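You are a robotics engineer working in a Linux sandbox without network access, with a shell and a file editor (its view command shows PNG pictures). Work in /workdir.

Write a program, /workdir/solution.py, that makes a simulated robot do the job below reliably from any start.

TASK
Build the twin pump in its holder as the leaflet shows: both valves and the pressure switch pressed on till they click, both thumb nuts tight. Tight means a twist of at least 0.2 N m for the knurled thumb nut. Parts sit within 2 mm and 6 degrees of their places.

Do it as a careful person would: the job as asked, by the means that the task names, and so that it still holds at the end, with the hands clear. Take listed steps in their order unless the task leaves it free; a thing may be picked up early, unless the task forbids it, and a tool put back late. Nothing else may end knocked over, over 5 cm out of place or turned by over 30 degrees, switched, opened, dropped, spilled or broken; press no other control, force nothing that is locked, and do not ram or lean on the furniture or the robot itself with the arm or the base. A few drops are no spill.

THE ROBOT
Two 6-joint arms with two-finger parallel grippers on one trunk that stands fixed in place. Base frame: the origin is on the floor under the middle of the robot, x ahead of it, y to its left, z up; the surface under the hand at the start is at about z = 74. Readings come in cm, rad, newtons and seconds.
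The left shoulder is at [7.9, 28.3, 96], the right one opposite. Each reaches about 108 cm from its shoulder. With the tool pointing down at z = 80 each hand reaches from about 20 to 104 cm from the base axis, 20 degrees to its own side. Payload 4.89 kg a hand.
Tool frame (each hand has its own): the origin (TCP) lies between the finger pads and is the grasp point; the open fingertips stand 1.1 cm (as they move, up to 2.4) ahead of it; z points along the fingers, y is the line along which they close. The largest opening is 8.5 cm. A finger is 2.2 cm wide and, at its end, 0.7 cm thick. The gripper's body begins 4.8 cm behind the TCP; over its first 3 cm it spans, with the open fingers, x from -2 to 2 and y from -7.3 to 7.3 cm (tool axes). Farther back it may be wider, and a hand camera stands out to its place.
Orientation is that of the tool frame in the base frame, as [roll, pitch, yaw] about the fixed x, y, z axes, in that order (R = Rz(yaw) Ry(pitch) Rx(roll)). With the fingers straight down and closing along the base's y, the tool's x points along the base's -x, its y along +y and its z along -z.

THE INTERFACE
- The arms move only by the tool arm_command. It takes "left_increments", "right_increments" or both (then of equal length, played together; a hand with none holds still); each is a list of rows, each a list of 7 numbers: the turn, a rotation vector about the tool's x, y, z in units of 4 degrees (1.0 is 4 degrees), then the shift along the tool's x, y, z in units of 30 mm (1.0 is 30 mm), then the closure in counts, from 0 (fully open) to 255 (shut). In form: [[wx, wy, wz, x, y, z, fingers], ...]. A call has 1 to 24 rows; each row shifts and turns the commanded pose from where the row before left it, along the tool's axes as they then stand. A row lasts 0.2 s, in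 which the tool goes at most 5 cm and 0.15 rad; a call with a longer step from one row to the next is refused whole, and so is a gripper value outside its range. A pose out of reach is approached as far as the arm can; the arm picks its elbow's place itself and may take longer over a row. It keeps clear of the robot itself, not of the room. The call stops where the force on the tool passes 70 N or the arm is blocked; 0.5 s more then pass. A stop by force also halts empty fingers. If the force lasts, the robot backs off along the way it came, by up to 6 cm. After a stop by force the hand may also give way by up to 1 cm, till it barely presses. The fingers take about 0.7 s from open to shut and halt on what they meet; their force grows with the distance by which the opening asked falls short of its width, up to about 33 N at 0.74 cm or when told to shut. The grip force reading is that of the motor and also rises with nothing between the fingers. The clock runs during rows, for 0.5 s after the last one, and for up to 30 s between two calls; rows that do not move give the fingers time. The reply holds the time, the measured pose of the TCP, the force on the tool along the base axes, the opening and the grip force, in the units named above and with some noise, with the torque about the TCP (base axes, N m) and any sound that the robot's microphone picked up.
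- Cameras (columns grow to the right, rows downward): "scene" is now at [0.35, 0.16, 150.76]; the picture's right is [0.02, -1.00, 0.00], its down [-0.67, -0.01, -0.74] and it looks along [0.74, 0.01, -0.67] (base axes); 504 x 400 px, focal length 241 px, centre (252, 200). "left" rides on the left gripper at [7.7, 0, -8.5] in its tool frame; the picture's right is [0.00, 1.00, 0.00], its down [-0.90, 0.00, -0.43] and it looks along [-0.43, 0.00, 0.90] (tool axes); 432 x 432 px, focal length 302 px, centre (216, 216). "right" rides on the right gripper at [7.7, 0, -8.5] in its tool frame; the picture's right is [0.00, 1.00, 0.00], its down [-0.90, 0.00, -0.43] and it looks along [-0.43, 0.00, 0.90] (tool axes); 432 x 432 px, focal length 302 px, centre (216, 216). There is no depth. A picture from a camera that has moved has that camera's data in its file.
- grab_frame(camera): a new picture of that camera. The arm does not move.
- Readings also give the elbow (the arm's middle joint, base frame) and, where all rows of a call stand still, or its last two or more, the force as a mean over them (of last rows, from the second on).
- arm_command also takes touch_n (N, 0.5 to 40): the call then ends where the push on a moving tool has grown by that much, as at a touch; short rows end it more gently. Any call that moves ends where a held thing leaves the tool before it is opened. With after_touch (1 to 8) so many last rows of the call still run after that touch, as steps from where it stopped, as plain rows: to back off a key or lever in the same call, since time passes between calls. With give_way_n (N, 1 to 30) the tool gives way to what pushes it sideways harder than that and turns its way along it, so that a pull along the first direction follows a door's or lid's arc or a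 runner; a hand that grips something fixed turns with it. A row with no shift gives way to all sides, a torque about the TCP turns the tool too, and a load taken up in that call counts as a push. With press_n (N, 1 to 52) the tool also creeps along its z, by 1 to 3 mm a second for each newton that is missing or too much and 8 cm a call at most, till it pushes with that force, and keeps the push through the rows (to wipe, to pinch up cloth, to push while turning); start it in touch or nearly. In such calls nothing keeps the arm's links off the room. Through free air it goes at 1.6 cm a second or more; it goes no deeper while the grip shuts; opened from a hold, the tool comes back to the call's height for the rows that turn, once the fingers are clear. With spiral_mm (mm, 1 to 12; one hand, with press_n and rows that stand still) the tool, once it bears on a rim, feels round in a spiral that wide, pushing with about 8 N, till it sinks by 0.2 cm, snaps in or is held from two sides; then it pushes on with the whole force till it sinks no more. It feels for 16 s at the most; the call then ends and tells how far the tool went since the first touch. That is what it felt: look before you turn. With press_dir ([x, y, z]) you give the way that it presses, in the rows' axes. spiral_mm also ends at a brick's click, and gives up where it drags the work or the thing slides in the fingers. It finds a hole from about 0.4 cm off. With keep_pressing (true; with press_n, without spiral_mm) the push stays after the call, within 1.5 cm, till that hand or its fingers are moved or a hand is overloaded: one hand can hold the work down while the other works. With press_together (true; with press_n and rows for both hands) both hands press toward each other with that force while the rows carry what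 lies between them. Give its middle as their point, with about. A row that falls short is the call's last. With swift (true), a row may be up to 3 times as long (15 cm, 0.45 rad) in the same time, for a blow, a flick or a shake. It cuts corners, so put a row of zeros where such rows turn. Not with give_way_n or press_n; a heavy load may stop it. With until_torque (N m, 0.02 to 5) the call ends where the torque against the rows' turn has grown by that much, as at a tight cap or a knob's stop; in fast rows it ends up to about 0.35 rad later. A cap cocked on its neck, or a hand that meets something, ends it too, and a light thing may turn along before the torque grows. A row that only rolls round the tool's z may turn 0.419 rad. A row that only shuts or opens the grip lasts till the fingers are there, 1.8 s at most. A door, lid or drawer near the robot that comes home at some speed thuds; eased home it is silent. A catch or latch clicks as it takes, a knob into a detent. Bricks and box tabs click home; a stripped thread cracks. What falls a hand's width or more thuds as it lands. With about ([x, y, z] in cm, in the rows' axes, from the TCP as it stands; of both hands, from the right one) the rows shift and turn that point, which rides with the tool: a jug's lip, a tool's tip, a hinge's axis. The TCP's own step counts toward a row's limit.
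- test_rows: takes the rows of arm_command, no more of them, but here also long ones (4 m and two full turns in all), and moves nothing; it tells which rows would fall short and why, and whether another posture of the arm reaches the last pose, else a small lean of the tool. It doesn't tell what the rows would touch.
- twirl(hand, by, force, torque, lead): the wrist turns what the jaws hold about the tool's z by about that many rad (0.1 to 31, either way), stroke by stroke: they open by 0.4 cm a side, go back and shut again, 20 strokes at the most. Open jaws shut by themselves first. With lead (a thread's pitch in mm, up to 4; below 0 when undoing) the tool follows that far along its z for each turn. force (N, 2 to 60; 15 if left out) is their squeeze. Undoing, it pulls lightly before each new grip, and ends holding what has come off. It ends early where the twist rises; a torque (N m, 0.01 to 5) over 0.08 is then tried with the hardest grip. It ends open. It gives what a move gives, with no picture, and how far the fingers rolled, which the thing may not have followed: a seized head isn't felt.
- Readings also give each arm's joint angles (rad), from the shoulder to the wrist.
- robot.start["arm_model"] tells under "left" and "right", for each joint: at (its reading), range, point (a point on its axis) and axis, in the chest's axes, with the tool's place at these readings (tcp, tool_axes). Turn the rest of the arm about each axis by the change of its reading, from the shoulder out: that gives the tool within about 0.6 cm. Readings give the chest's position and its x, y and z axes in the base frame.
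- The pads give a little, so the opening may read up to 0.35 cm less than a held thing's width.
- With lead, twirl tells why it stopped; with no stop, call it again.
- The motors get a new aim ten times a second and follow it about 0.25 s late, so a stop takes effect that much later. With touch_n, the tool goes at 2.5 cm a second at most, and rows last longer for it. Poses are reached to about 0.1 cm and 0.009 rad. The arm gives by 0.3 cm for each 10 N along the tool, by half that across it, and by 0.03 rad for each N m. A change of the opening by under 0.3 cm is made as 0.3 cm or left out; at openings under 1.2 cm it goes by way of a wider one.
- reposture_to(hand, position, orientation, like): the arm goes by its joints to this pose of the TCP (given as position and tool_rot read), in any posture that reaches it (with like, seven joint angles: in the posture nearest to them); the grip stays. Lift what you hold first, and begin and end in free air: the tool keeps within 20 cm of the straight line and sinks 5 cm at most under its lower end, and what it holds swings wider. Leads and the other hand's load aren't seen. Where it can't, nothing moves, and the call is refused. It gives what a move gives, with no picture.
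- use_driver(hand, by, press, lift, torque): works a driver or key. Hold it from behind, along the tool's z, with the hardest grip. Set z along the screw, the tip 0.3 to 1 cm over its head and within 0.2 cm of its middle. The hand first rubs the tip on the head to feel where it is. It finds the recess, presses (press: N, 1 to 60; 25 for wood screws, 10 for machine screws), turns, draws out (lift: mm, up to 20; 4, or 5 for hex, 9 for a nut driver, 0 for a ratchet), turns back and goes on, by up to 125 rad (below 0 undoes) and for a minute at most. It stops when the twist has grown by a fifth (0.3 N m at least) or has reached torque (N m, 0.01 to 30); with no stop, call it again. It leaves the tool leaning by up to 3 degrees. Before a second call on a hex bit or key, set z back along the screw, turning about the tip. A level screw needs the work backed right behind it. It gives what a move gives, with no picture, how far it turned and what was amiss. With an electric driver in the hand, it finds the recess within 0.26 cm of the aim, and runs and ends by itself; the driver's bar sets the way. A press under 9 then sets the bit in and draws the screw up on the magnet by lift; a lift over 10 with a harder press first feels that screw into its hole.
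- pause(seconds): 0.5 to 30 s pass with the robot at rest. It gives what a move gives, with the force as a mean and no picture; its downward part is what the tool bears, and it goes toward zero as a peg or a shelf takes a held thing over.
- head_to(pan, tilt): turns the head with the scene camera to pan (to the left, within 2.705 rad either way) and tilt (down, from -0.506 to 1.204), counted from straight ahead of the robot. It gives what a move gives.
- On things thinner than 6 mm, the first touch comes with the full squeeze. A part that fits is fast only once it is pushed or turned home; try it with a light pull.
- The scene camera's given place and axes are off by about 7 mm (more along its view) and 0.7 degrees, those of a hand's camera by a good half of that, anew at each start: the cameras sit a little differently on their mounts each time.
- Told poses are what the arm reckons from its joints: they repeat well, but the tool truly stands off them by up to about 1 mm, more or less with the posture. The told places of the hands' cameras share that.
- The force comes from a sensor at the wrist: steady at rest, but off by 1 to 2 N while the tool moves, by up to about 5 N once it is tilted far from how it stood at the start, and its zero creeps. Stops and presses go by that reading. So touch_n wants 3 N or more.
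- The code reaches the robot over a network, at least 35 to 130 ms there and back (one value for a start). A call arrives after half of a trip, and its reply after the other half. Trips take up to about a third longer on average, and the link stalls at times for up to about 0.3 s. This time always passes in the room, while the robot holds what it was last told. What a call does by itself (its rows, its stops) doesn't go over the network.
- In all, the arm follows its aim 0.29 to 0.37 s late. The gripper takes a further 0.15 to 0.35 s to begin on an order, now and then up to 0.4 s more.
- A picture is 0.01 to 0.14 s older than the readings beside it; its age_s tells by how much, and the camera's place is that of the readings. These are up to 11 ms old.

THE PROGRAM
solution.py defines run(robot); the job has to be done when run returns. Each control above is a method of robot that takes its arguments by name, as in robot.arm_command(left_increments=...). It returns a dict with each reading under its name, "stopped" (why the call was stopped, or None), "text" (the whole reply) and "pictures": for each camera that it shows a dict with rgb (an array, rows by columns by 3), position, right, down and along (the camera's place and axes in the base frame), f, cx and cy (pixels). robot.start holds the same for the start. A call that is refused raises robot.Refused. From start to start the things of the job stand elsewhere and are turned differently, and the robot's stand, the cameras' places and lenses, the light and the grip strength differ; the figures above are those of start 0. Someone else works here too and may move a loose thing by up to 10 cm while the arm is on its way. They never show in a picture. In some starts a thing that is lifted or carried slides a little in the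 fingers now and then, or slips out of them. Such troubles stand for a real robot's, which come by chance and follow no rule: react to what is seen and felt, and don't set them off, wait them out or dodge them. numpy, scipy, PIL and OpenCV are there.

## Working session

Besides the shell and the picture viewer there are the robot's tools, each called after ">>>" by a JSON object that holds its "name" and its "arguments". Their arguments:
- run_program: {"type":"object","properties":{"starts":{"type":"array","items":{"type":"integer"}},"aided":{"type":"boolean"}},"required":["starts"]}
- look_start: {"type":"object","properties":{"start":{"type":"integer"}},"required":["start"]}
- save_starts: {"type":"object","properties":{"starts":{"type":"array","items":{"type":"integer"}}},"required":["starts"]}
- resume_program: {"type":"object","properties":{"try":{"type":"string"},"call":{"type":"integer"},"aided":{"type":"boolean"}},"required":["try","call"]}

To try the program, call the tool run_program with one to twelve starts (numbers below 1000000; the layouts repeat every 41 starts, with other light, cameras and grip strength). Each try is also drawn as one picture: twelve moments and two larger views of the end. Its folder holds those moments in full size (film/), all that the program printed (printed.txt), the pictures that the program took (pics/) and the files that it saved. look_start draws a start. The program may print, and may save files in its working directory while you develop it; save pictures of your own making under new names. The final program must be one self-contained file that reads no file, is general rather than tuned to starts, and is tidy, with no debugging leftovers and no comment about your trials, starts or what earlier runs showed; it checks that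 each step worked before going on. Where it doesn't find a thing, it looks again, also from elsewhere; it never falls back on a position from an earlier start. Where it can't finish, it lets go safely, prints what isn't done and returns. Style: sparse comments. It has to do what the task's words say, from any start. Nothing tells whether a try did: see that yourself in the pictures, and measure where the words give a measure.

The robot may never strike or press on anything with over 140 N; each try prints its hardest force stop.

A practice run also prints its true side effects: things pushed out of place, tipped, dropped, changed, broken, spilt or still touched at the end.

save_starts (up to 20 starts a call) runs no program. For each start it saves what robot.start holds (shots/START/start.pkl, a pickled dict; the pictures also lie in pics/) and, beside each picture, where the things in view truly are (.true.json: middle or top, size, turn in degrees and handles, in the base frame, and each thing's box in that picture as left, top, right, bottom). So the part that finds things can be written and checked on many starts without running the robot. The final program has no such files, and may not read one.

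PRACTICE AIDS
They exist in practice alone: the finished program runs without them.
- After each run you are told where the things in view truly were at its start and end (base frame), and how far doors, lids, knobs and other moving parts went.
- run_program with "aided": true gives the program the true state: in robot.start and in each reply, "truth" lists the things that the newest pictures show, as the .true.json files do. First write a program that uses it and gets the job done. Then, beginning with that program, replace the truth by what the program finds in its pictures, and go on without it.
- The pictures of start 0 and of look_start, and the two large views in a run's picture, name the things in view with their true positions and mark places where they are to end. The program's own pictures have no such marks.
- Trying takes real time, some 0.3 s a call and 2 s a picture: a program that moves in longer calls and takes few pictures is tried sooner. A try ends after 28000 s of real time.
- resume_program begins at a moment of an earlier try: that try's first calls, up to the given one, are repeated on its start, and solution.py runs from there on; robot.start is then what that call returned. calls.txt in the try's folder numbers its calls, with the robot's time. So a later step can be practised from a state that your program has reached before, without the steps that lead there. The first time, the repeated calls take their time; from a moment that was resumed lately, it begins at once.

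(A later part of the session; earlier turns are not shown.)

View /workdir/pics/t.png

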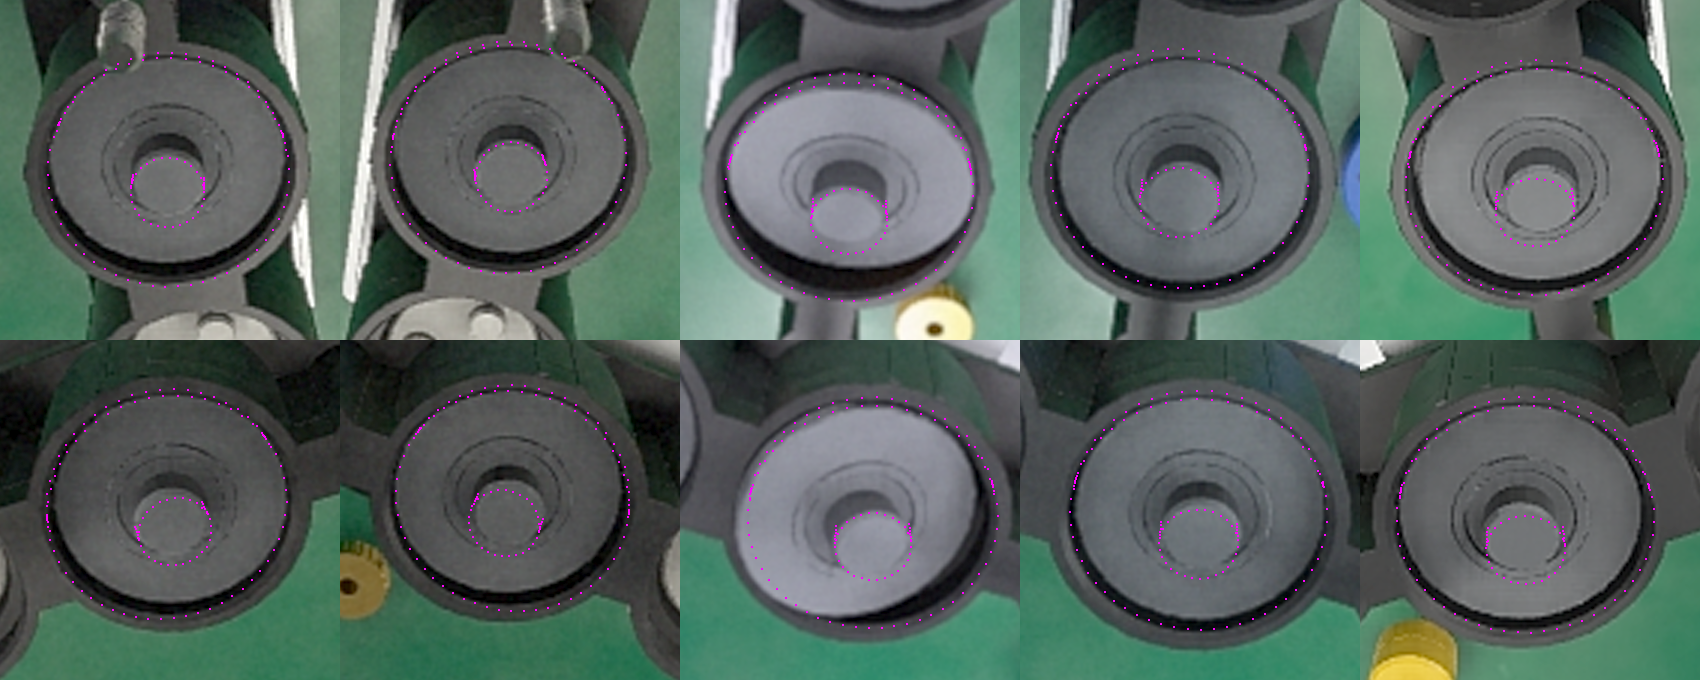

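```bash
cd /workdir && ls && wc -l src/*.py && diff -r src bak/src028 && echo same && cat src/s1_geometry.py src/s2_parts.py
```

```text
bak
dev
log.txt
pics
runs
shots
solution.py
src
start0
tab.py
  206 src/s1_geometry.py
  153 src/s2_parts.py
  429 src/s3_vision.py
  205 src/s4_arm.py
  511 src/s5_job.py
 1504 total
same
"""Builds the twin pump in its holder. Lengths are in cm, angles in rad, poses are 4x4 matrices."""
from contextlib import suppress
from dataclasses import dataclass
from functools import cached_property, lru_cache
from itertools import product

import cv2
import numpy as np
from numpy import pi, radians
from numpy.linalg import inv, norm
from scipy.ndimage import gaussian_filter, gaussian_filter1d
from scipy.spatial.transform import Rotation

TABLE = 74.0
X, Y, Z = np.eye(3)


# ---------------------------------------------------------------- geometry

def shift(x=0.0, y=0.0, z=0.0):
    pose = np.eye(4)
    pose[:3, 3] = x, y, z
    return pose


def turn(vector):
    pose = np.eye(4)
    pose[:3, :3] = cv2.Rodrigues(np.asarray(vector, float))[0]
    return pose


def turned(pose, vector, about):
    return shift(*about) @ turn(vector) @ shift(*-np.asarray(about)) @ pose


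def rotation_of(pose):
    return Rotation.from_matrix(pose[:3, :3]).as_rotvec()


def apply(pose, points):
    return np.asarray(points, float) @ pose[:3, :3].T + pose[:3, 3]


def unit(v):
    return v / np.maximum(norm(v, axis=-1, keepdims=True), 1e-9)


def wrap(angle, period=2 * pi):
    return (angle + period / 2) % period - period / 2


def yaw_of(pose):
    return np.arctan2(pose[1, 0], pose[0, 0])


def tilt_of(pose):
    return np.arccos(np.clip(pose[2, 2], -1, 1))


def levelled(pose, z=None):
    return shift(*pose[:2, 3], pose[2, 3] if z is None else z) @ turn(yaw_of(pose) * Z)


@dataclass
class Slab:
    """An upright prism whose plan is a rectangle (half sides hx, hy) grown by r."""
    r: float
    z0: float
    z1: float
    x: float = 0.0
    y: float = 0.0
    hx: float = 0.0
    hy: float = 0.0

    def plan_distance(self, p):
        a, b = abs(p[..., 0] - self.x) - self.hx, abs(p[..., 1] - self.y) - self.hy
        return corner_distance(a, b) - self.r

    def distance(self, p):
        return corner_distance(self.plan_distance(p), np.maximum(self.z0 - p[..., 2], p[..., 2] - self.z1))

    def outline(self, z):
        """Evenly spaced points round the slab at height z, and their outward normals."""
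        quarter = np.linspace(0, pi / 2, 25)
        angle = np.concatenate([quarter + k * pi / 2 for k in range(4)] + [[0]])
        signs = np.vstack([np.repeat([[1, 1], [-1, 1], [-1, -1], [1, -1]], 25, 0), [1, 1]])
        normal = np.stack([np.cos(angle), np.sin(angle)], 1)
        path = signs * [self.hx, self.hy] + self.r * normal + [self.x, self.y]
        run = np.append(0, np.cumsum(norm(np.diff(path, axis=0), axis=1)))
        count = int(15 * np.sqrt(run[-1]))
        at = (np.arange(count) + 0.5) * run[-1] / count
        x, y, nx, ny = (np.interp(at, run, column) for column in np.hstack([path, normal]).T)
        return np.stack([x, y, 0 * x + z], 1), np.stack([nx, ny, 0 * x], 1)


def corner_distance(a, b):
    return np.sqrt(np.maximum(a, 0) ** 2 + np.maximum(b, 0) ** 2) + np.minimum(np.maximum(a, b), 0)


def twice(r, z0, z1, x=0.0, y=0.0, **half):
    return [Slab(r, z0, z1, s * x, s * y, **half) for s in (1, -1)]


class Shape:
    """Solid slabs less hollow ones. Marks are flat slabs whose outlines show on a face."""

    def __init__(self, solids, holes=(), marks=()):
        self.solids, self.holes, self.marks = solids, holes, marks
        self.top = max(s.z1 for s in solids)
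        self.radius = max(np.hypot(abs(s.x) + s.hx, abs(s.y) + s.hy) + s.r for s in solids)
        self.middle = Z * (self.top + min(s.z0 for s in solids)) / 2
        self.reach = np.hypot(self.radius, self.top - self.middle[2])

    def distance(self, p):
        d = np.min([s.distance(p) for s in self.solids], 0)
        for hole in self.holes:
            d = np.maximum(d, -np.maximum(hole.plan_distance(p), np.maximum(hole.z0 - p[..., 2], p[..., 2] - hole.z1) - 0.1))
        return d

    def hides(self, points, eye):
        ray = eye - points
        far = np.minimum(norm(ray, axis=1), norm(points - self.middle, axis=1) + self.reach)
        steps = 0.1 + far[:, None, None] * np.linspace(0, 1, 40)[:, None] ** 1.5
        return (self.distance(points[:, None] + steps * unit(ray)[:, None]) < -0.02).any(1)

    @cached_property
    def rims(self):
        """Rows of point and tangent along the level edges."""
        rows = []
        for slabs, outward in ((self.solids, 1), (self.holes, -1), (self.marks, 0)):
            for slab, up in product(slabs, (1, -1)):
                p, n = slab.outline(slab.z1 if up > 0 else slab.z0)
                side, face = 0.05 * outward * n, 0.03 * up * Z
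                keep = (self.distance(p - side + face) > 0) & (self.distance(p - side - face) < 0)
                if outward:
                    keep &= self.distance(p + side - face) > 0
                rows.append(np.column_stack([p, np.cross(Z, n)])[keep])
        return np.vstack(rows)

    def edges(self, eye):
        """Points and tangents of the edges that show from eye."""
        rows = [self.rims]
        for s in self.solids:
            if s.hx == s.hy == 0 and s.z1 - s.z0 > 0.3 and s.plan_distance(eye) > 1:
                dx, dy = eye[0] - s.x, eye[1] - s.y
                angles = np.arctan2(dy, dx) + np.array([1, -1]) * np.arccos(s.r / np.hypot(dx, dy))
                heights = np.linspace(s.z0 + 0.1, s.z1 - 0.1, int(7 * np.sqrt(s.z1 - s.z0)))
                rows.append([[s.x + s.r * np.cos(a), s.y + s.r * np.sin(a), z, *Z] for a in angles for z in heights])
        rows = np.vstack(rows)
        rows = rows[~self.hides(rows[:, :3], eye)]
        return rows[:, :3], rows[:, 3:]

    def surface(self, step):
        """Points on the outside, about step apart."""
        found = []
        for s in self.solids:
            w, d = s.hx + s.r, s.hy + s.r
            spans = (s.x - w, s.x + w), (s.y - d, s.y + d), (s.z0, s.z1)
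            grid = np.meshgrid(*(np.linspace(a, b, int(np.ceil((b - a) / step)) + 1) for a, b in spans))
            p = np.stack(grid, -1).reshape(-1, 3)
            core = np.clip(p, [s.x - s.hx, s.y - s.hy, s.z0], [s.x + s.hx, s.y + s.hy, s.z1])
            p = core + unit(p - core) * np.minimum(norm(p - core, axis=1, keepdims=True), s.r)
            found.append(p[abs(self.distance(p)) < 0.01])
        return np.vstack(found)

    @cached_property
    def skin(self):
        return self.surface(np.clip(self.radius / 6, 0.2, 1.1))

    @cached_property
    def hulls(self):
        return [np.vstack([s.outline(s.z0)[0], s.outline(s.z1)[0]]) for s in self.solids]

    @cached_property
    def fine_skin(self):
        return self.surface(0.13)


class Relief:
    """The height of everything on the table, as a map."""
    CORNER, SIZE = np.array([25.0, -70.0]), np.array([100.0, 140.0])

    def __init__(self, things, ground, cell=0.1):
        self.cell, self.grown = cell, {}
        size = np.round(self.SIZE / cell).astype(int)
        self.map = cv2.resize(ground, tuple(size[::-1]), interpolation=cv2.INTER_NEAREST)
        for thing in things:
            points = apply(thing.pose, thing.kind.shape.fine_skin)
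            np.maximum.at(self.map, self.cells(points), points[:, 2].astype(np.float32))

    def cells(self, points):
        index = ((points[..., :2] - self.CORNER) / self.cell).astype(int).clip(0, np.subtract(self.map.shape, 1))
        return index[..., 0], index[..., 1]

    def over(self, points, margin):
        """How high the points are over whatever lies within margin of them."""
        if margin not in self.grown:
            size = 2 * int(round(margin / self.cell)) + 1
            self.grown[margin] = cv2.dilate(self.map, cv2.getStructuringElement(cv2.MORPH_ELLIPSE, (size, size)))
        return points[..., 2] - self.grown[margin][self.cells(points)]

    def gap(self, points, margin):
        return self.over(points, margin).min()

    def blocks(self, point, eye):
        return self.gap(point + np.linspace(2.0, 16, 30)[:, None] * unit(eye - point), 0.5) < 0


# ---------------------------------------------------------------- the parts

SHAFT, STUD = 2.8, 6.78


@dataclass
class Grip:
    width: float
    level: float              # height of the place gripped
    depth: float              # how far the fingertips pass that place
    x: float = 0.0
    swing: tuple = (0, 0, 0)  # turns the closing line from the part's y


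LENGTHWISE, BY_FACES = (0, 0, pi / 2), (pi / 2, 0, 0)


@dataclass(eq=False)
class Kind:
    """A part. Its frame has the origin under its middle, z up and x along its length."""
    name: str
    count: int
    tones: tuple
    shape: Shape
    face: float        # height of the face that shows most from above
    grips: list = ()   # the first serves for fitting

    @property
    def round(self):
        return self.shape.radius < 3


HOLDER = Kind('holder', 1, ('white', 'grey'), Shape(
    [Slab(0.4, 0, 0.78, hx=7.95, hy=3.16), Slab(0.4, 0.78, 4.22, hx=5.11, hy=2.555)],
    twice(2.135, 0.9, 4.22, SHAFT)), 1.2)
BOARD = Kind('seal board', 1, ('wood', 'white'), Shape(
    [Slab(0.4, 0, 1.0, hx=9.1, hy=4.8)]), 1.0)
MOTOR = Kind('motor unit', 1, ('black',), Shape(
    [Slab(2.58, 5.9, 6.4, hx=5.15), *twice(1.85, 0.2, 5.9, SHAFT), *twice(0.6, 6.4, 6.55, SHAFT),
     *twice(0.25, 6.55, 7.9, SHAFT), *twice(0.3, 6.4, 13.9, STUD)]), 6.4,
    [Grip(5.2, 6.15, 0.85), Grip(5.2, 6.15, 0.85, SHAFT), Grip(3.7, 2.5, 0.8, SHAFT, LENGTHWISE)])
HUB = Kind('drive hub', 2, ('yellow',), Shape(
    [Slab(0.98, 0, 0.9), Slab(0.5, 0.9, 1.7)], [Slab(0.26, 0, 1.7)]), 0.9,
    [Grip(2.0, 0.55, 0.35)])
BEARING = Kind('bearing', 2, ('red', 'white', 'grey'), Shape(
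    [Slab(1.27, 0, 0.8)], [Slab(0.53, 0, 0.8)], [Slab(0.74, 0, 0.8), Slab(1.07, 0, 0.8)]), 0.8,
    [Grip(2.56, 0.45, 0.3)])
WOBBLE = Kind('wobble plate', 2, ('white',), Shape(
    [Slab(1.79, 0, 1.25), Slab(0.01, 1.25, 1.5)], [Slab(1.35, 0, 0.6)]), 1.25,
    [Grip(3.55, 0.7, 0.4)])
HOUSING = Kind('drive housing', 1, ('black',), Shape(
    [*twice(2.69, 0, 3.6, SHAFT), *twice(0.9, 0, 3.6, STUD), Slab(0, 0, 3.6, hx=6.3, hy=0.6),
     Slab(0, 0, 3.6, hx=1.0, hy=1.5)],
    [*twice(2.35, 2.8, 3.6, SHAFT), *twice(1.95, 0, 2.7, SHAFT), *twice(0.33, 0, 3.6, STUD)]), 3.6,
    [Grip(4.1, 2.7, 0.9), Grip(5.4, 1.8, 0.6, SHAFT), Grip(3.6, 1.8, 0.3, 0, BY_FACES)])
DIAPHRAGM = Kind('diaphragm', 2, ('grey',), Shape(
    [Slab(2.28, 0, 0.4), Slab(0.67, 0.4, 1.2)]), 0.4,
    [Grip(1.35, 0.88, 0.33), Grip(4.56, 0.2, 0.35)])
PLATE = Kind('valve plate', 2, ('blue',), Shape(
    [Slab(2.28, 0, 1.4)], [Slab(0.28, 1.0, 1.4), Slab(1.5, 0, 0.9)]), 1.4,
    [Grip(4.55, 1.0, 0.35), Grip(4.55, 0.7, 0.4)])
VALVE = Kind('umbrella valve', 2, ('red',), Shape(
    [Slab(1.0, 0.42, 0.55), Slab(0.22, 0, 0.42), Slab(0.6, 0.55, 1.5)]), 0.8,
    [Grip(1.2, 1.08, 0.38), Grip(2.04, 0.45, 0.35)])
GASKET = Kind('gasket', 1, ('orange',), Shape(
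    [*twice(2.69, 0, 0.4, SHAFT), *twice(0.88, 0, 0.4, STUD), Slab(0, 0, 0.4, hx=6.3, hy=0.4),
     Slab(0, 0, 0.4, hx=1.0, hy=1.0)],
    [*twice(2.35, 0, 0.4, SHAFT), *twice(0.34, 0, 0.4, STUD)]), 0.4,
    [Grip(1.4, 0.2, 0.35, 0, LENGTHWISE)])
HEAD = Kind('pump head', 1, ('grey',), Shape(
    [*twice(2.7, 0, 2.07, SHAFT), *twice(0.89, 0, 2.2, STUD), Slab(0.95, 0, 3.1), Slab(0, 0, 0.8, hx=6.3, hy=0.6),
     Slab(0, 0, 2.07, hx=1.0, hy=1.2), Slab(0.1, 1.1, 1.9, hx=0.3, hy=3.7)],
    [*twice(0.33, 0, 2.2, STUD), *twice(2.35, 0, 1.4, SHAFT)]), 2.1,
    [Grip(1.92, 2.7, 0.4), Grip(5.4, 1.0, 0.6, SHAFT)])
NUT = Kind('thumb nut', 2, ('yellow',), Shape(
    [Slab(1.27, 0.4, 1.42), Slab(0.7, 0, 0.4)], [Slab(0.31, 0, 1.42)]), 1.4,
    [Grip(2.56, 0.9, 0.45)])
SWITCH = Kind('pressure switch', 1, ('yellow',), Shape(
    [Slab(1.41, 0, 2.08), Slab(0.31, 2.08, 2.5)], [Slab(1.0, 0, 0.8)]), 2.1,
    [Grip(2.8, 1.3, 0.5)])

KINDS = BOARD, MOTOR, HOUSING, HEAD, GASKET, PLATE, DIAPHRAGM, WOBBLE, SWITCH, NUT, BEARING, HUB, VALVE
DRUMS = HUB, WOBBLE, PLATE, NUT, SWITCH  # these can stand on their sides


@dataclass
class Step:
    kind: Kind
    place: float        # along the pump, from its middle
    height: float       # of the part's foot over the table when it is home
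    entry: float        # how far above that it first meets the pump
    guide: Kind         # the part that sets its place
    short: float = 0.0  # how far above home the hand gets it without force


def both(kind, place, *rest):
    return [Step(kind, side * place, *rest) for side in (1, -1)]


STEPS = [Step(MOTOR, 0, 0.78, 3.5, HOLDER),
         *both(HUB, SHAFT, 7.25, 1.45, MOTOR),
         *both(BEARING, SHAFT, 8.15, 0.8, HUB),
         *both(WOBBLE, SHAFT, 8.24, 0.7, BEARING),
         Step(HOUSING, 0, 7.15, 7.55, MOTOR),
         *both(DIAPHRAGM, SHAFT, 9.8, 0.95, HOUSING),
         *both(PLATE, SHAFT, 10.2, 0.8, HOUSING),
         *both(VALVE, SHAFT, 11.2, 0.4, PLATE, 0.1),
         Step(GASKET, 0, 10.75, 3.95, HOUSING, 1.0),
         Step(HEAD, 0, 11.13, 3.55, GASKET),
         *both(NUT, STUD, 13.32, 1.4, HEAD, 0.6),
         Step(SWITCH, 0, 13.3, 0.95, HEAD, 0.1)]


@dataclass(eq=False)
class Thing:
    kind: Kind
    pose: np.ndarray
    score: float = 1.0
    fell: bool = False  # it may lie in any way
    misses: tuple = ()  # tool poses at which taking it failed

    @property
    def middle(self):
        return apply(self.pose, self.kind.shape.middle)


def tip_lead(opening):
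    """How far the fingertips stand ahead of the TCP."""
    return float(np.interp(opening, [0, 0.9, 1.8, 3.1, 4.5, 5.8, 7.2, 8.5], [2.39, 2.43, 2.43, 2.34, 2.17, 1.93, 1.58, 1.08]))


@lru_cache(maxsize=None)
def hand_shape(opening):
    """Pads, finger links, palm, wrist and camera in the tool frame."""
    tip, gap = tip_lead(opening), opening / 2

    def links(hx, y0, y1, z0, z1):
        y1 = min(y1, 7.3)
        return twice(0, z0, z1, y=(y0 + y1) / 2, hx=hx, hy=(y1 - y0) / 2)

    return Shape([*links(1.1, gap, gap + 0.75, tip - 3.8, tip), *links(0.9, gap, gap + 1.4, tip - 4.0, tip - 2.0),
                  *links(1.9, gap, gap + 3.0, tip - 6.0, tip - 4.0), *links(2.0, gap / 2, gap + 4.6, -6.4, tip - 5.8),
                  *links(2.0, 0, gap + 6.2, -9.0, -6.4), Slab(5.3, -20.0, -7.8),
                  Slab(0.5, -13.0, -7.8, x=8.0, hx=1.8, hy=1.8)])


@lru_cache(maxsize=None)
def hand_points(opening):
    """Points on the pads, and on the rest of the hand."""
    solids = hand_shape(opening).solids
    return Shape(solids[:2]).surface(0.4), Shape(solids[2:]).surface(1.1)
```

```bash
cd /workdir && cat src/s3_vision.py
```

```text
# ---------------------------------------------------------------- pictures

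CAMERA, CAMERA_PITCH = np.array([7.7, 0, -8.5]), radians(25.5)


class View:
    """A hand camera's picture, with the poses of the camera and of the tool."""

    def __init__(self, picture, tool, opening, mount):
        self.rgb, self.f = np.asarray(picture['rgb'], np.uint8), picture['f']
        self.centre = np.array([picture['cx'], picture['cy']]) - 0.5
        self.told = np.eye(4)
        self.told[:3] = np.column_stack([picture['right'], picture['down'], picture['along'], apply(tool, CAMERA)])
        self.tool, self.fingers, self.mount = tool, Shape(hand_shape(round(opening, 1)).solids[:10]), mount

    @property
    def pose(self):
        return self.told @ self.mount

    @property
    def eye(self):
        return self.pose[:3, 3]

    def project(self, points):
        p = apply(inv(self.pose), points)
        return self.centre + self.f * p[..., :2] / np.maximum(p[..., 2:], 0.3)

    @cached_property
    def clear(self):
        """1 where the hand is not in the picture."""
        mask = np.pad(np.ones(np.subtract(self.rgb.shape[:2], 2), np.uint8), 1)
        for s in self.fingers.solids:
            corners = list(product((s.x - s.hx, s.x + s.hx), (s.y - s.hy, s.y + s.hy), (s.z0, s.z1)))
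            cv2.fillConvexPoly(mask, cv2.convexHull(self.project(apply(self.tool, corners)).astype(np.int32)), 0)
        return cv2.erode(mask, np.ones((7, 7), np.uint8))

    @cached_property
    def tones(self):
        """Masks of the colours that the parts have. Brightness counts against the green mat's."""
        hue, sat, val = cv2.split(cv2.cvtColor(cv2.GaussianBlur(self.rgb.astype(np.float32), (0, 0), 0.8), cv2.COLOR_RGB2HSV))
        mat = (hue > 115) & (hue < 178) & (sat > 0.16)
        level = val / (np.median(val[mat & (self.clear > 0)]) if (mat & (self.clear > 0)).any() else 100)
        plain = ~mat & (sat < 0.36)
        return {'mat': mat,
                'red': ((hue < 11) | (hue > 335)) & (sat > 0.36),
                'orange': (hue >= 11) & (hue < 31) & (sat > 0.5),
                'yellow': (hue >= 31) & (hue < 115) & (sat > np.where(hue < 70, 0.42, 0.6)),
                'wood': (hue > 15) & (hue < 115) & (sat < 0.5) & (level > 1),
                'blue': (hue > 200) & (hue < 250) & (sat > 0.4),
                'white': plain & (level > 1.05),
                'grey': plain & (level > 0.5) & (level < 1.6),
                'black': plain & (level < 0.95) | (level < 0.3)}

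    def tone(self, names):
        return np.any([self.tones[name] for name in names], 0).astype(np.uint8)

    def beside(self, things):
        """1 where neither the hand nor any of the things is in the picture."""
        mask = self.clear.copy()
        for thing in things:
            for points in thing.kind.shape.hulls if (thing.middle - self.eye) @ self.pose[:3, 2] > 6 else ():
                cv2.fillConvexPoly(mask, cv2.convexHull(self.project(apply(thing.pose, points)).astype(np.int32)), 0)
        return cv2.erode(mask, np.ones((5, 5), np.uint8))

    @cached_property
    def slopes(self):
        smooth = cv2.GaussianBlur(self.rgb.astype(np.float32), (0, 0), 0.6)
        gx, gy = cv2.Sobel(smooth, -1, 1, 0, scale=1 / 8), cv2.Sobel(smooth, -1, 0, 1, scale=1 / 8)
        xx, yy, xy = (gx * gx).sum(2), (gy * gy).sum(2), (gx * gy).sum(2)
        scale = cv2.dilate(xx + yy, np.ones((3, 3))) + 6 * np.median(xx + yy) + 4
        return np.dstack([xx - yy, 2 * xy]) / scale[..., None]

    def edge_pixels(self, points, tangents):
        at = self.project(points)
        along = unit(self.project(points + 0.01 * tangents) - at)
        return at, along[:, ::-1] * [1, -1]

    def edge_match(self, at, normal):
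        """Near 1 where the picture has an edge across normal."""
        field, (nx, ny) = sample(self.slopes, at), normal.T
        return field[..., 0] * (nx * nx - ny * ny) + field[..., 1] * 2 * nx * ny

    def edge_offsets(self, at, normal, span):
        """Pixels along each normal to the best edge within span, and how clear that edge is."""
        steps = np.arange(-span - 2, span + 2.01, 0.25)
        line = at[:, None] + steps[:, None] * normal[:, None]
        aside = normal[:, None, ::-1] * [1, -1]
        profile = sum(sample(self.rgb, line + k * aside, cv2.INTER_CUBIC).astype(np.float32) for k in (-1, 0, 1))
        slope = norm(gaussian_filter1d(profile, 2, axis=1, order=1), axis=2)
        peak = (slope >= np.roll(slope, 1, 1)) & (slope > np.roll(slope, -1, 1)) & (abs(steps) <= span)
        clarity = np.maximum(self.edge_match(line.swapaxes(0, 1), normal).T, 0) * peak
        best = (clarity * np.sqrt(slope) * np.exp(-(steps / span) ** 2)).argmax(1).clip(1, len(steps) - 2)
        rows = np.arange(len(at))
        a, b, c = (slope[rows, best + k] for k in (-1, 0, 1))
        return steps[best] + np.clip((a - c) / (a - 2 * b + c - 1e-6), -1, 1) / 8, clarity[rows, best]


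def sample(image, at, how=cv2.INTER_LINEAR):
    grid = np.ascontiguousarray(at.reshape(len(at), -1, 2), np.float32)
    return cv2.remap(image, grid, None, how).reshape(at.shape[:-1] + image.shape[2:])


class Sighting:
    """The edges of a shape that one view shows, given the other things that may be in the way."""

    def __init__(self, view, shape, pose, others=(), held=False):
        self.view, self.held = view, held
        self.blocks = [(view.fingers, view.tool)] if held else [(t.kind.shape, t.pose) for t in others]
        points, tangents = shape.edges(apply(inv(pose), view.eye))
        seen = self.shows(apply(pose, points))
        self.points, self.tangents, self.share = points[seen], tangents[seen], seen.sum() / max(len(seen), 1)

    def shows(self, points):
        if not len(points):
            return np.zeros(0, bool)
        frame = np.ones_like(self.view.clear) if self.held else self.view.clear
        seen = sample(frame, self.view.project(points), cv2.INTER_NEAREST) > 0
        for shape, pose in self.blocks:
            local, eye = apply(inv(pose), points), apply(inv(pose), self.view.eye)
            if (norm(np.cross(unit(local - eye), shape.middle - eye), axis=1) < shape.reach)[seen].any():
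                seen &= ~shape.hides(local, eye)
        return seen

    def near(self, spot, radius):
        """Keeps only the edges round a spot on the shape."""
        keep = (norm((self.points - spot)[:, :2], axis=1) < radius) & (self.points[:, 2] > spot[2] - 1.6)
        self.points, self.tangents = self.points[keep], self.tangents[keep]
        return self

    def thinned(self, factor):
        self.points, self.tangents = self.points[::factor], self.tangents[::factor]
        return self

    def trace(self, pose):
        """Keeps the edges that the picture has, and moves the points onto them."""
        fitted = refine(slide(pose, [self], 0.15), [self])
        slope, points, offset, weight = self.equations(fitted, 1.5)
        points = apply(inv(pose), points + slope * (offset / (slope ** 2).sum(1))[:, None])
        self.points, self.tangents = points[weight > 0], self.tangents[weight > 0]
        return self

    def pixels(self, pose):
        return self.view.edge_pixels(apply(pose, self.points), self.tangents @ pose[:3, :3].T)

    def equations(self, pose, span):
        """Weighted rows that tie each edge's offset to a shift and a turn about the base origin."""
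        at, normal = self.pixels(pose)
        offset, clarity = self.view.edge_offsets(at, normal, span)
        camera, points = self.view.pose, apply(pose, self.points)
        depth = (points - camera[:3, 3]) @ camera[:3, 2]
        slope = np.column_stack([self.view.f * normal, -((at - self.view.centre) * normal).sum(1)])
        slope = slope @ camera[:3, :3].T / depth[:, None]
        return slope, points, offset, clarity * (clarity > 0.25)


def robust_step(rows, offsets, weights, stiffness, drift, scale):
    """Least squares that discounts outliers, with springs that pull each unknown's drift back."""
    step = np.zeros(rows.shape[1])
    for softness in (4, 2, 1, 1):
        w = weights / (1 + ((offsets - rows @ step) / (scale * softness)) ** 2)
        step = np.linalg.solve(rows.T * w @ rows + np.diag(stiffness), rows.T @ (w * offsets) - stiffness * drift)
    return step


def sightings(kind, pose, views, most=None, **how):
    near = [v for v in views if (abs(v.project(apply(pose, kind.shape.middle)) - v.centre) < 1.1 * v.centre).all()]
    found = [Sighting(view, kind.shape, pose, **how) for view in near[:most]]
    return [s for s in found if s.share > 0.3 and len(s.points) > 8]


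def slide(pose, seen, span, yaws=(0.0,), heights=(0.0,), ticks=21):
    """The level shift within span, the turn and the lift at which the edges match best."""
    shifts = np.unique(np.linspace(-span, span, ticks))
    moves = np.array(list(product(shifts, shifts, heights)))
    tried = []
    for yaw in yaws:
        start, total = turned(pose, yaw * Z, pose[:3, 3]), 0
        for s in seen:
            at = s.view.project(apply(start, s.points) + moves[:, None])
            total = total + s.view.edge_match(at, s.pixels(start)[1]).sum(1)
        tried.append((total.max(), shift(*moves[total.argmax()]) @ start))
    return max(tried, key=lambda entry: entry[0])[1]


PLUMB = 0.02, 0.02, 1, 0.01, 0.01, 0.01
FLAT = 1, 1, 1e-4, 1e-5, 1e-5, 0.2
PARALLEL = 1, 1, 1, 1e-5, 1e-5, 1e-5
UPRIGHT = 1, 1, 1, 1e-5, 1e-5, 0.2
LOOSE = 1, 1, 1, 0.5, 0.5, 0.5


def refine(pose, seen, play=FLAT, spans=(2, 1.5, 1.5)):
    """Moves a pose until its edges lie on those of the pictures. play: how free each shift and turn is."""
    drift = np.zeros(6)
    for span in spans:
        slope, points, offsets, weights = (np.concatenate(c) for c in zip(*(s.equations(pose, span) for s in seen)))
        pivot = points.mean(0)
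        rows = np.hstack([slope, np.cross(points - pivot, slope)])
        step = robust_step(rows, offsets, weights, 1 / np.square(play), drift, max(0.35, span / 5))
        pose, drift = shift(*step[:3]) @ turned(pose, step[3:], pivot), drift + step
    return pose


def edge_score(pose, seen):
    found = [s.view.edge_offsets(*s.pixels(pose), 1.5) for s in seen]
    offsets, clarity = (np.concatenate(c) for c in zip(*found))
    return np.mean(np.minimum(clarity / 0.5, 1) * np.exp(-(offsets / 1.2) ** 2))


def tone_score(kind, pose, seen):
    hits = []
    for s in seen:
        skin = kind.shape.skin[::1 + len(kind.shape.skin) // 150]
        points = apply(pose, skin[~kind.shape.hides(skin, apply(inv(pose), s.view.eye))])
        tone = cv2.dilate(s.view.tone(kind.tones), np.ones((3, 3), np.uint8))
        hits.append(sample(tone, s.view.project(points))[s.shows(points)])
    return np.concatenate([*hits, [0]]).mean()


def calibrate(mount, views, holder):
    """Corrects a camera's mount in place from several views of the holder, and returns the holder's pose."""
    seen = sightings(HOLDER, holder, views)
    guides = [refine(slide(holder, [s], 2.2, ticks=41), [s], (1, 1, 0.5, 1e-5, 1e-5, 0.1)) for s in seen]
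    guides = [(s.pixels(guide)[0], edge_score(guide, [s]) ** 4) for s, guide in zip(seen, guides)]
    drift, play = np.zeros(9), np.array([0.5] * 3 + [0.01] * 3 + [1, 1, 0.1])
    for span in (10, 10, 5, 4, 3, 3, 2, 2, 1.5, 1.5):
        stack = []
        for s, (target, trust) in zip(seen, guides):
            slope, points, offsets, weights = s.equations(holder, span)
            if span == 10:
                at, normal = s.pixels(holder)
                offsets, weights = ((target - at) * normal).sum(1), np.full(len(at), trust)
            axes = s.view.pose[:3, :3]
            rows = [-slope @ axes, -np.cross(points - s.view.eye, slope) @ axes,
                    slope[:, :2], np.cross(points - holder[:3, 3], slope)[:, 2:]]
            stack.append((np.hstack(rows), offsets, weights))
        step = robust_step(*(np.concatenate(c) for c in zip(*stack)), 1 / play ** 2, drift, max(0.35, span / 5))
        mount[:] = mount @ shift(*step[:3]) @ turn(step[3:6])
        holder, drift = shift(*step[6:8]) @ holder @ turn(step[8] * Z), drift + step
    return holder, edge_score(holder, seen)


def blobs(kind, views, centre, span, foot, most):
    """Upright poses, best first, at which the views show a patch of the kind's colour and plan."""
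    cell = 0.25
    grid = np.mgrid[-span[0]:span[0]:cell, -span[1]:span[1]:cell, 0:1][..., 0].transpose(1, 2, 0)
    grid = grid + [*centre[:2], foot + kind.face]
    votes = looks = 0
    for view in views:
        at = view.project(grid)
        votes = votes + sample((view.tone(kind.tones) * view.clear).astype(np.float32), at)
        looks = looks + sample(view.clear.astype(np.float32), at)
    mosaic = votes / np.maximum(looks, 1)
    half = int((kind.shape.radius + 1) / cell)
    patch = np.mgrid[-half:half + 1, -half:half + 1, 0:1][..., 0].transpose(1, 2, 0) * cell
    yaws = [0.0] if kind.round else np.arange(0, pi, radians(5))
    replies = []
    for yaw in yaws:
        local = apply(turn(-yaw * Z), patch)
        gap = np.min([s.plan_distance(local) for s in kind.shape.solids if s.z1 > kind.face - 0.5], 0)
        inside, ring = gap < 0, (gap > 0.3) & (gap < 1)
        for hole in kind.shape.holes:
            inside &= (hole.plan_distance(local) > 0) | (hole.z0 > 0) | (hole.z1 < 0.7 * kind.face)
        replies.append(cv2.filter2D(mosaic, -1, (inside / inside.sum() - 0.8 * ring / ring.sum()).astype(np.float32)))
    best, which = np.max(replies, 0), np.argmax(replies, 0)
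    poses = []
    while len(poses) < most and best.max() > 0.12:
        at = np.unravel_index(best.argmax(), best.shape)
        poses.append(shift(*grid[at][:2], foot) @ turn(yaws[which[at]] * Z))
        best[norm(grid - grid[at], axis=2) < min(1.6 * kind.shape.radius, 2.5)] = 0
    return poses


def rated(kind, pose, seen):
    enough = 0.35 if kind is MOTOR else 0.6
    return Thing(kind, pose, edge_score(pose, seen) * min(1, tone_score(kind, pose, seen) / enough) if seen else 0.0)


def standing(kind, pose, views, others=(), span=0.8):
    """Fits the kind near a pose, keeping its height and tilt."""
    near = sorted(views, key=lambda view: norm(view.eye - pose[:3, 3]))
    seen = sorted(sightings(kind, pose, near, 7, others=others), key=lambda s: -s.share)[:4]
    if seen:
        yaws = [0.0] if kind.round else radians(np.arange(-6, 7, 1.5))
        pose = refine(slide(pose, seen, span, yaws), seen, spans=(2.5, 1.5))
    return rated(kind, pose, seen)


def overlap(a, b):
    if BOARD in (a.kind, b.kind) and a.kind is not b.kind:
        return False
    small, large = sorted((a, b), key=lambda t: t.kind.shape.radius)
    local = apply(inv(large.pose), small.middle)
    solids = large.kind.shape.solids[large.kind is HOLDER:]
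    return min(s.plan_distance(local) for s in solids) < min(small.kind.shape.radius / 2, 1)


def find_things(views, centre, span, known):
    """The things in an area that are not among the known ones."""
    found = []
    for small in (False, True):
        options, blocks = [], [t for t in known + found if t.kind.shape.top > 3]
        missing = {k: k.count - sum(t.kind is k for t in known) for k in KINDS if k.round == small}
        for kind in (k for k in missing if missing[k] > 0):
            for foot in {GASKET: (1.7, 0), VALVE: (0, 0.65)}.get(kind, (0,)):
                poses = blobs(kind, views, centre, span, TABLE + foot, 8 if small else 3)
                options += [standing(kind, pose, views, blocks) for pose in poses]
        for thing in sorted(options, key=lambda t: -t.score):
            enough = 0.25 if thing.kind is VALVE else 0.42 if small else 0.33
            if thing.score > enough and missing[thing.kind] and not any(overlap(thing, t) for t in known + found):
                found.append(thing)
                missing[thing.kind] -= 1
    return found


def ground_heights(views, things):
    """A map of the table in which all else, such as the leaflet, rises steeply from its near edge."""
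    grid = np.mgrid[0.25:Relief.SIZE[0]:0.5, 0.25:Relief.SIZE[1]:0.5, 0:1][..., 0].transpose(1, 2, 0) + [*Relief.CORNER, TABLE]
    votes = 0
    for view in views:
        votes = votes + sample(view.beside(things) * np.where(view.tones['mat'], -2, 1).astype(np.float32), view.project(grid))
    foreign = cv2.morphologyEx((votes > 0.5).astype(np.uint8), cv2.MORPH_OPEN, np.ones((15, 15), np.uint8))
    run = np.zeros(foreign.shape, np.float32)
    for row in range(1, len(run)):
        run[row] = (run[row - 1] + 0.5) * foreign[row]
    return TABLE + np.minimum(1.75 * run + foreign, 27).astype(np.float32)


def lumps(kind, views, centre, span, others, relief, most=1):
    """Places in space, best first, where the views agree on a lump of the kind's colour."""
    cell = max(0.3, span / 70)
    grid = np.mgrid[-span:span:cell, -span:span:cell, 0.2:16 if span < 20 else 3:cell].transpose(1, 2, 3, 0) + [*centre[:2], TABLE]
    alike = [t for t in others if {*t.kind.tones, *kind.tones} <= {'white', 'grey', 'black', 'wood', *kind.tones}
             and ({'white', 'grey', 'black'} & {*kind.tones} or {*t.kind.tones} & {*kind.tones})]
    votes = looks = 0
    for view in views:
        at, free = view.project(grid), view.beside(alike).astype(np.float32)
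        votes = votes + sample(view.tone(kind.tones) * (0.7 * free + 0.3 * view.clear).astype(np.float32), at)
        looks = looks + sample(view.clear.astype(np.float32), at)
    share = (votes / np.maximum(looks, 1.5)) ** 3 * (relief.over(grid, 0.1) > 0)
    size = min(kind.shape.radius, 2) / cell
    reply = gaussian_filter(share, size / 2, mode='constant') - gaussian_filter(share, 1.2 * size, mode='constant')
    places = []
    while len(places) < most and reply.max() > 0.03:
        places.append(grid[np.unravel_index(reply.argmax(), reply.shape)])
        reply[norm(grid[..., :2] - places[-1][:2], axis=-1) < 1.5 * kind.shape.radius] = 0
    return places


def round_ways(kind, place):
    """The ways in which a round part can lie at a place."""
    for tilt in radians(np.arange(0, 181, 30)):
        for yaw in np.linspace(0, 2 * pi, max(1, int(12 * np.sin(tilt))), endpoint=False):
            yield shift(*place) @ turn(yaw * Z) @ turn(tilt * X) @ shift(*-kind.shape.middle)


def long_ways(kind, place, views, relief):
    """The ways in which a long part can lie with some piece of it at a place."""
    shape = kind.shape
    ways = [*product((0, 180), (0, 20, -20)), *product((35, 65, 90, 125, 235, 270, 295, 325), (0,))]
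    plans = sorted(blobs(kind, views, place, (14, 14), place[2] - kind.face, 8), key=lambda p: norm(p[:2, 3] - place[:2]) > 6)
    for plan, (roll, tilt) in product(plans[:1], radians(ways)):
        pose = plan @ shift(z=kind.face) @ turn(tilt * Y) @ turn(roll * X) @ shift(*-shape.skin.mean(0))
        points = apply(pose, shape.skin)
        for drop in {0, round(points[:, 2].min() - TABLE, 1), round(relief.gap(points, 0.1), 1)}:
            seen = sightings(kind, shift(z=-drop) @ pose, views)
            if seen and points[:, 2].min() - drop > TABLE - 0.1:
                yield slide(shift(z=-drop) @ pose, [s.thinned(3) for s in seen], 2, radians([-6, -3, 0, 3, 6]), ticks=31)


def tumbled(kind, place, views, others, relief):
    """The best fits of the kind at a place, begun from all the ways it can lie."""
    poses = round_ways(kind, place) if kind.round else long_ways(kind, place, views, relief)
    for spans, keep in (((10, 7, 5) if kind.round else (6, 4, 3), 14), ((5, 3, 2), 5)):
        fits = [free_fit(kind, pose, views, others if keep < 10 else (), spans) for pose in poses]
        poses = [pose for _, pose in sorted(fits, key=lambda fit: -fit[0])[:keep]]
    return poses


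def free_fit(kind, pose, views, others, spans):
    """Fits all edges in all ways; returns how much speaks for the pose, and the pose."""
    seen = sightings(kind, pose, views, others=others)
    if not seen:
        return -1e6, pose
    pose = refine(pose, seen, LOOSE, spans)
    return (rated(kind, pose, seen).score - 0.3) * sum(len(s.points) for s in seen), pose


def recognise(guess, views, others, relief):
    """The thing's pose from close views, however it lies; None if it is not there."""
    kind = guess.kind

    def unrest(pose):
        """Over 1 where a thing cannot lie so: in the table, in the air or far away."""
        points = apply(pose, kind.shape.skin)
        far = norm(apply(pose, kind.shape.middle)[:2] - guess.middle[:2]) > 1.5 * span
        return max((TABLE - 0.1 - points[:, 2].min()) / 0.2, relief.gap(points, 0.5), 0.15, 2 * far)

    def belief(fit):
        support, change, doubt = fit[0], inv(guess.pose) @ fit[1], unrest(fit[1])
        if guess.fell:
            surprise = min(doubt, 0.35) + 0.1 * (tilt_of(change) > 2.3)
        else:
            surprise = 0.2 * min(abs(change[2, 3]) + tilt_of(change), 1)
        return doubt < 1, support - abs(support) * surprise

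    def best_of(starts):
        return max((free_fit(kind, start, views, others, (3, 2, 1.5, 1.5)) for start in starts), key=belief)[1]

    pose, seen, span = guess.pose, sightings(kind, guess.pose, views, others=others), kind.shape.radius + 2.5
    if seen:
        yaws = [0.0] if kind.round else radians(np.arange(-4.5, 5, 1.5))
        pose = best_of(slide(pose, seen, 0.8, yaws, heights) for heights in np.linspace(-0.9, 0.9, 15).reshape(5, 3))
    thing = rated(kind, pose, sightings(kind, pose, views, others=others))
    if thing.score < 0.58 or guess.fell or tilt_of(pose) > radians(8):
        for place in lumps(kind, views, guess.middle, span, others, relief):
            pose = best_of([pose, *tumbled(kind, place, views, others, relief)])
        if kind in (BEARING, GASKET) and pose[2, 2] < 0:
            pose = pose @ turned(np.eye(4), pi * X, kind.shape.middle)
        thing = rated(kind, pose, sightings(kind, pose, views, others=others))
    if thing.score < (0.32 if kind in (NUT, MOTOR) and abs(pose[2, 2]) < 0.7 else 0.42) or unrest(pose) > 1:
        return None
    if tilt_of(pose) < radians(4.5 if kind.round else 3 if kind is GASKET else 1.5):
        thing.pose = levelled(pose @ shift(*kind.shape.middle)) @ shift(*-kind.shape.middle)
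        if abs(pose[2, 3] - TABLE) < 0.28:
            thing.pose[2, 3] = TABLE
    return thing
```

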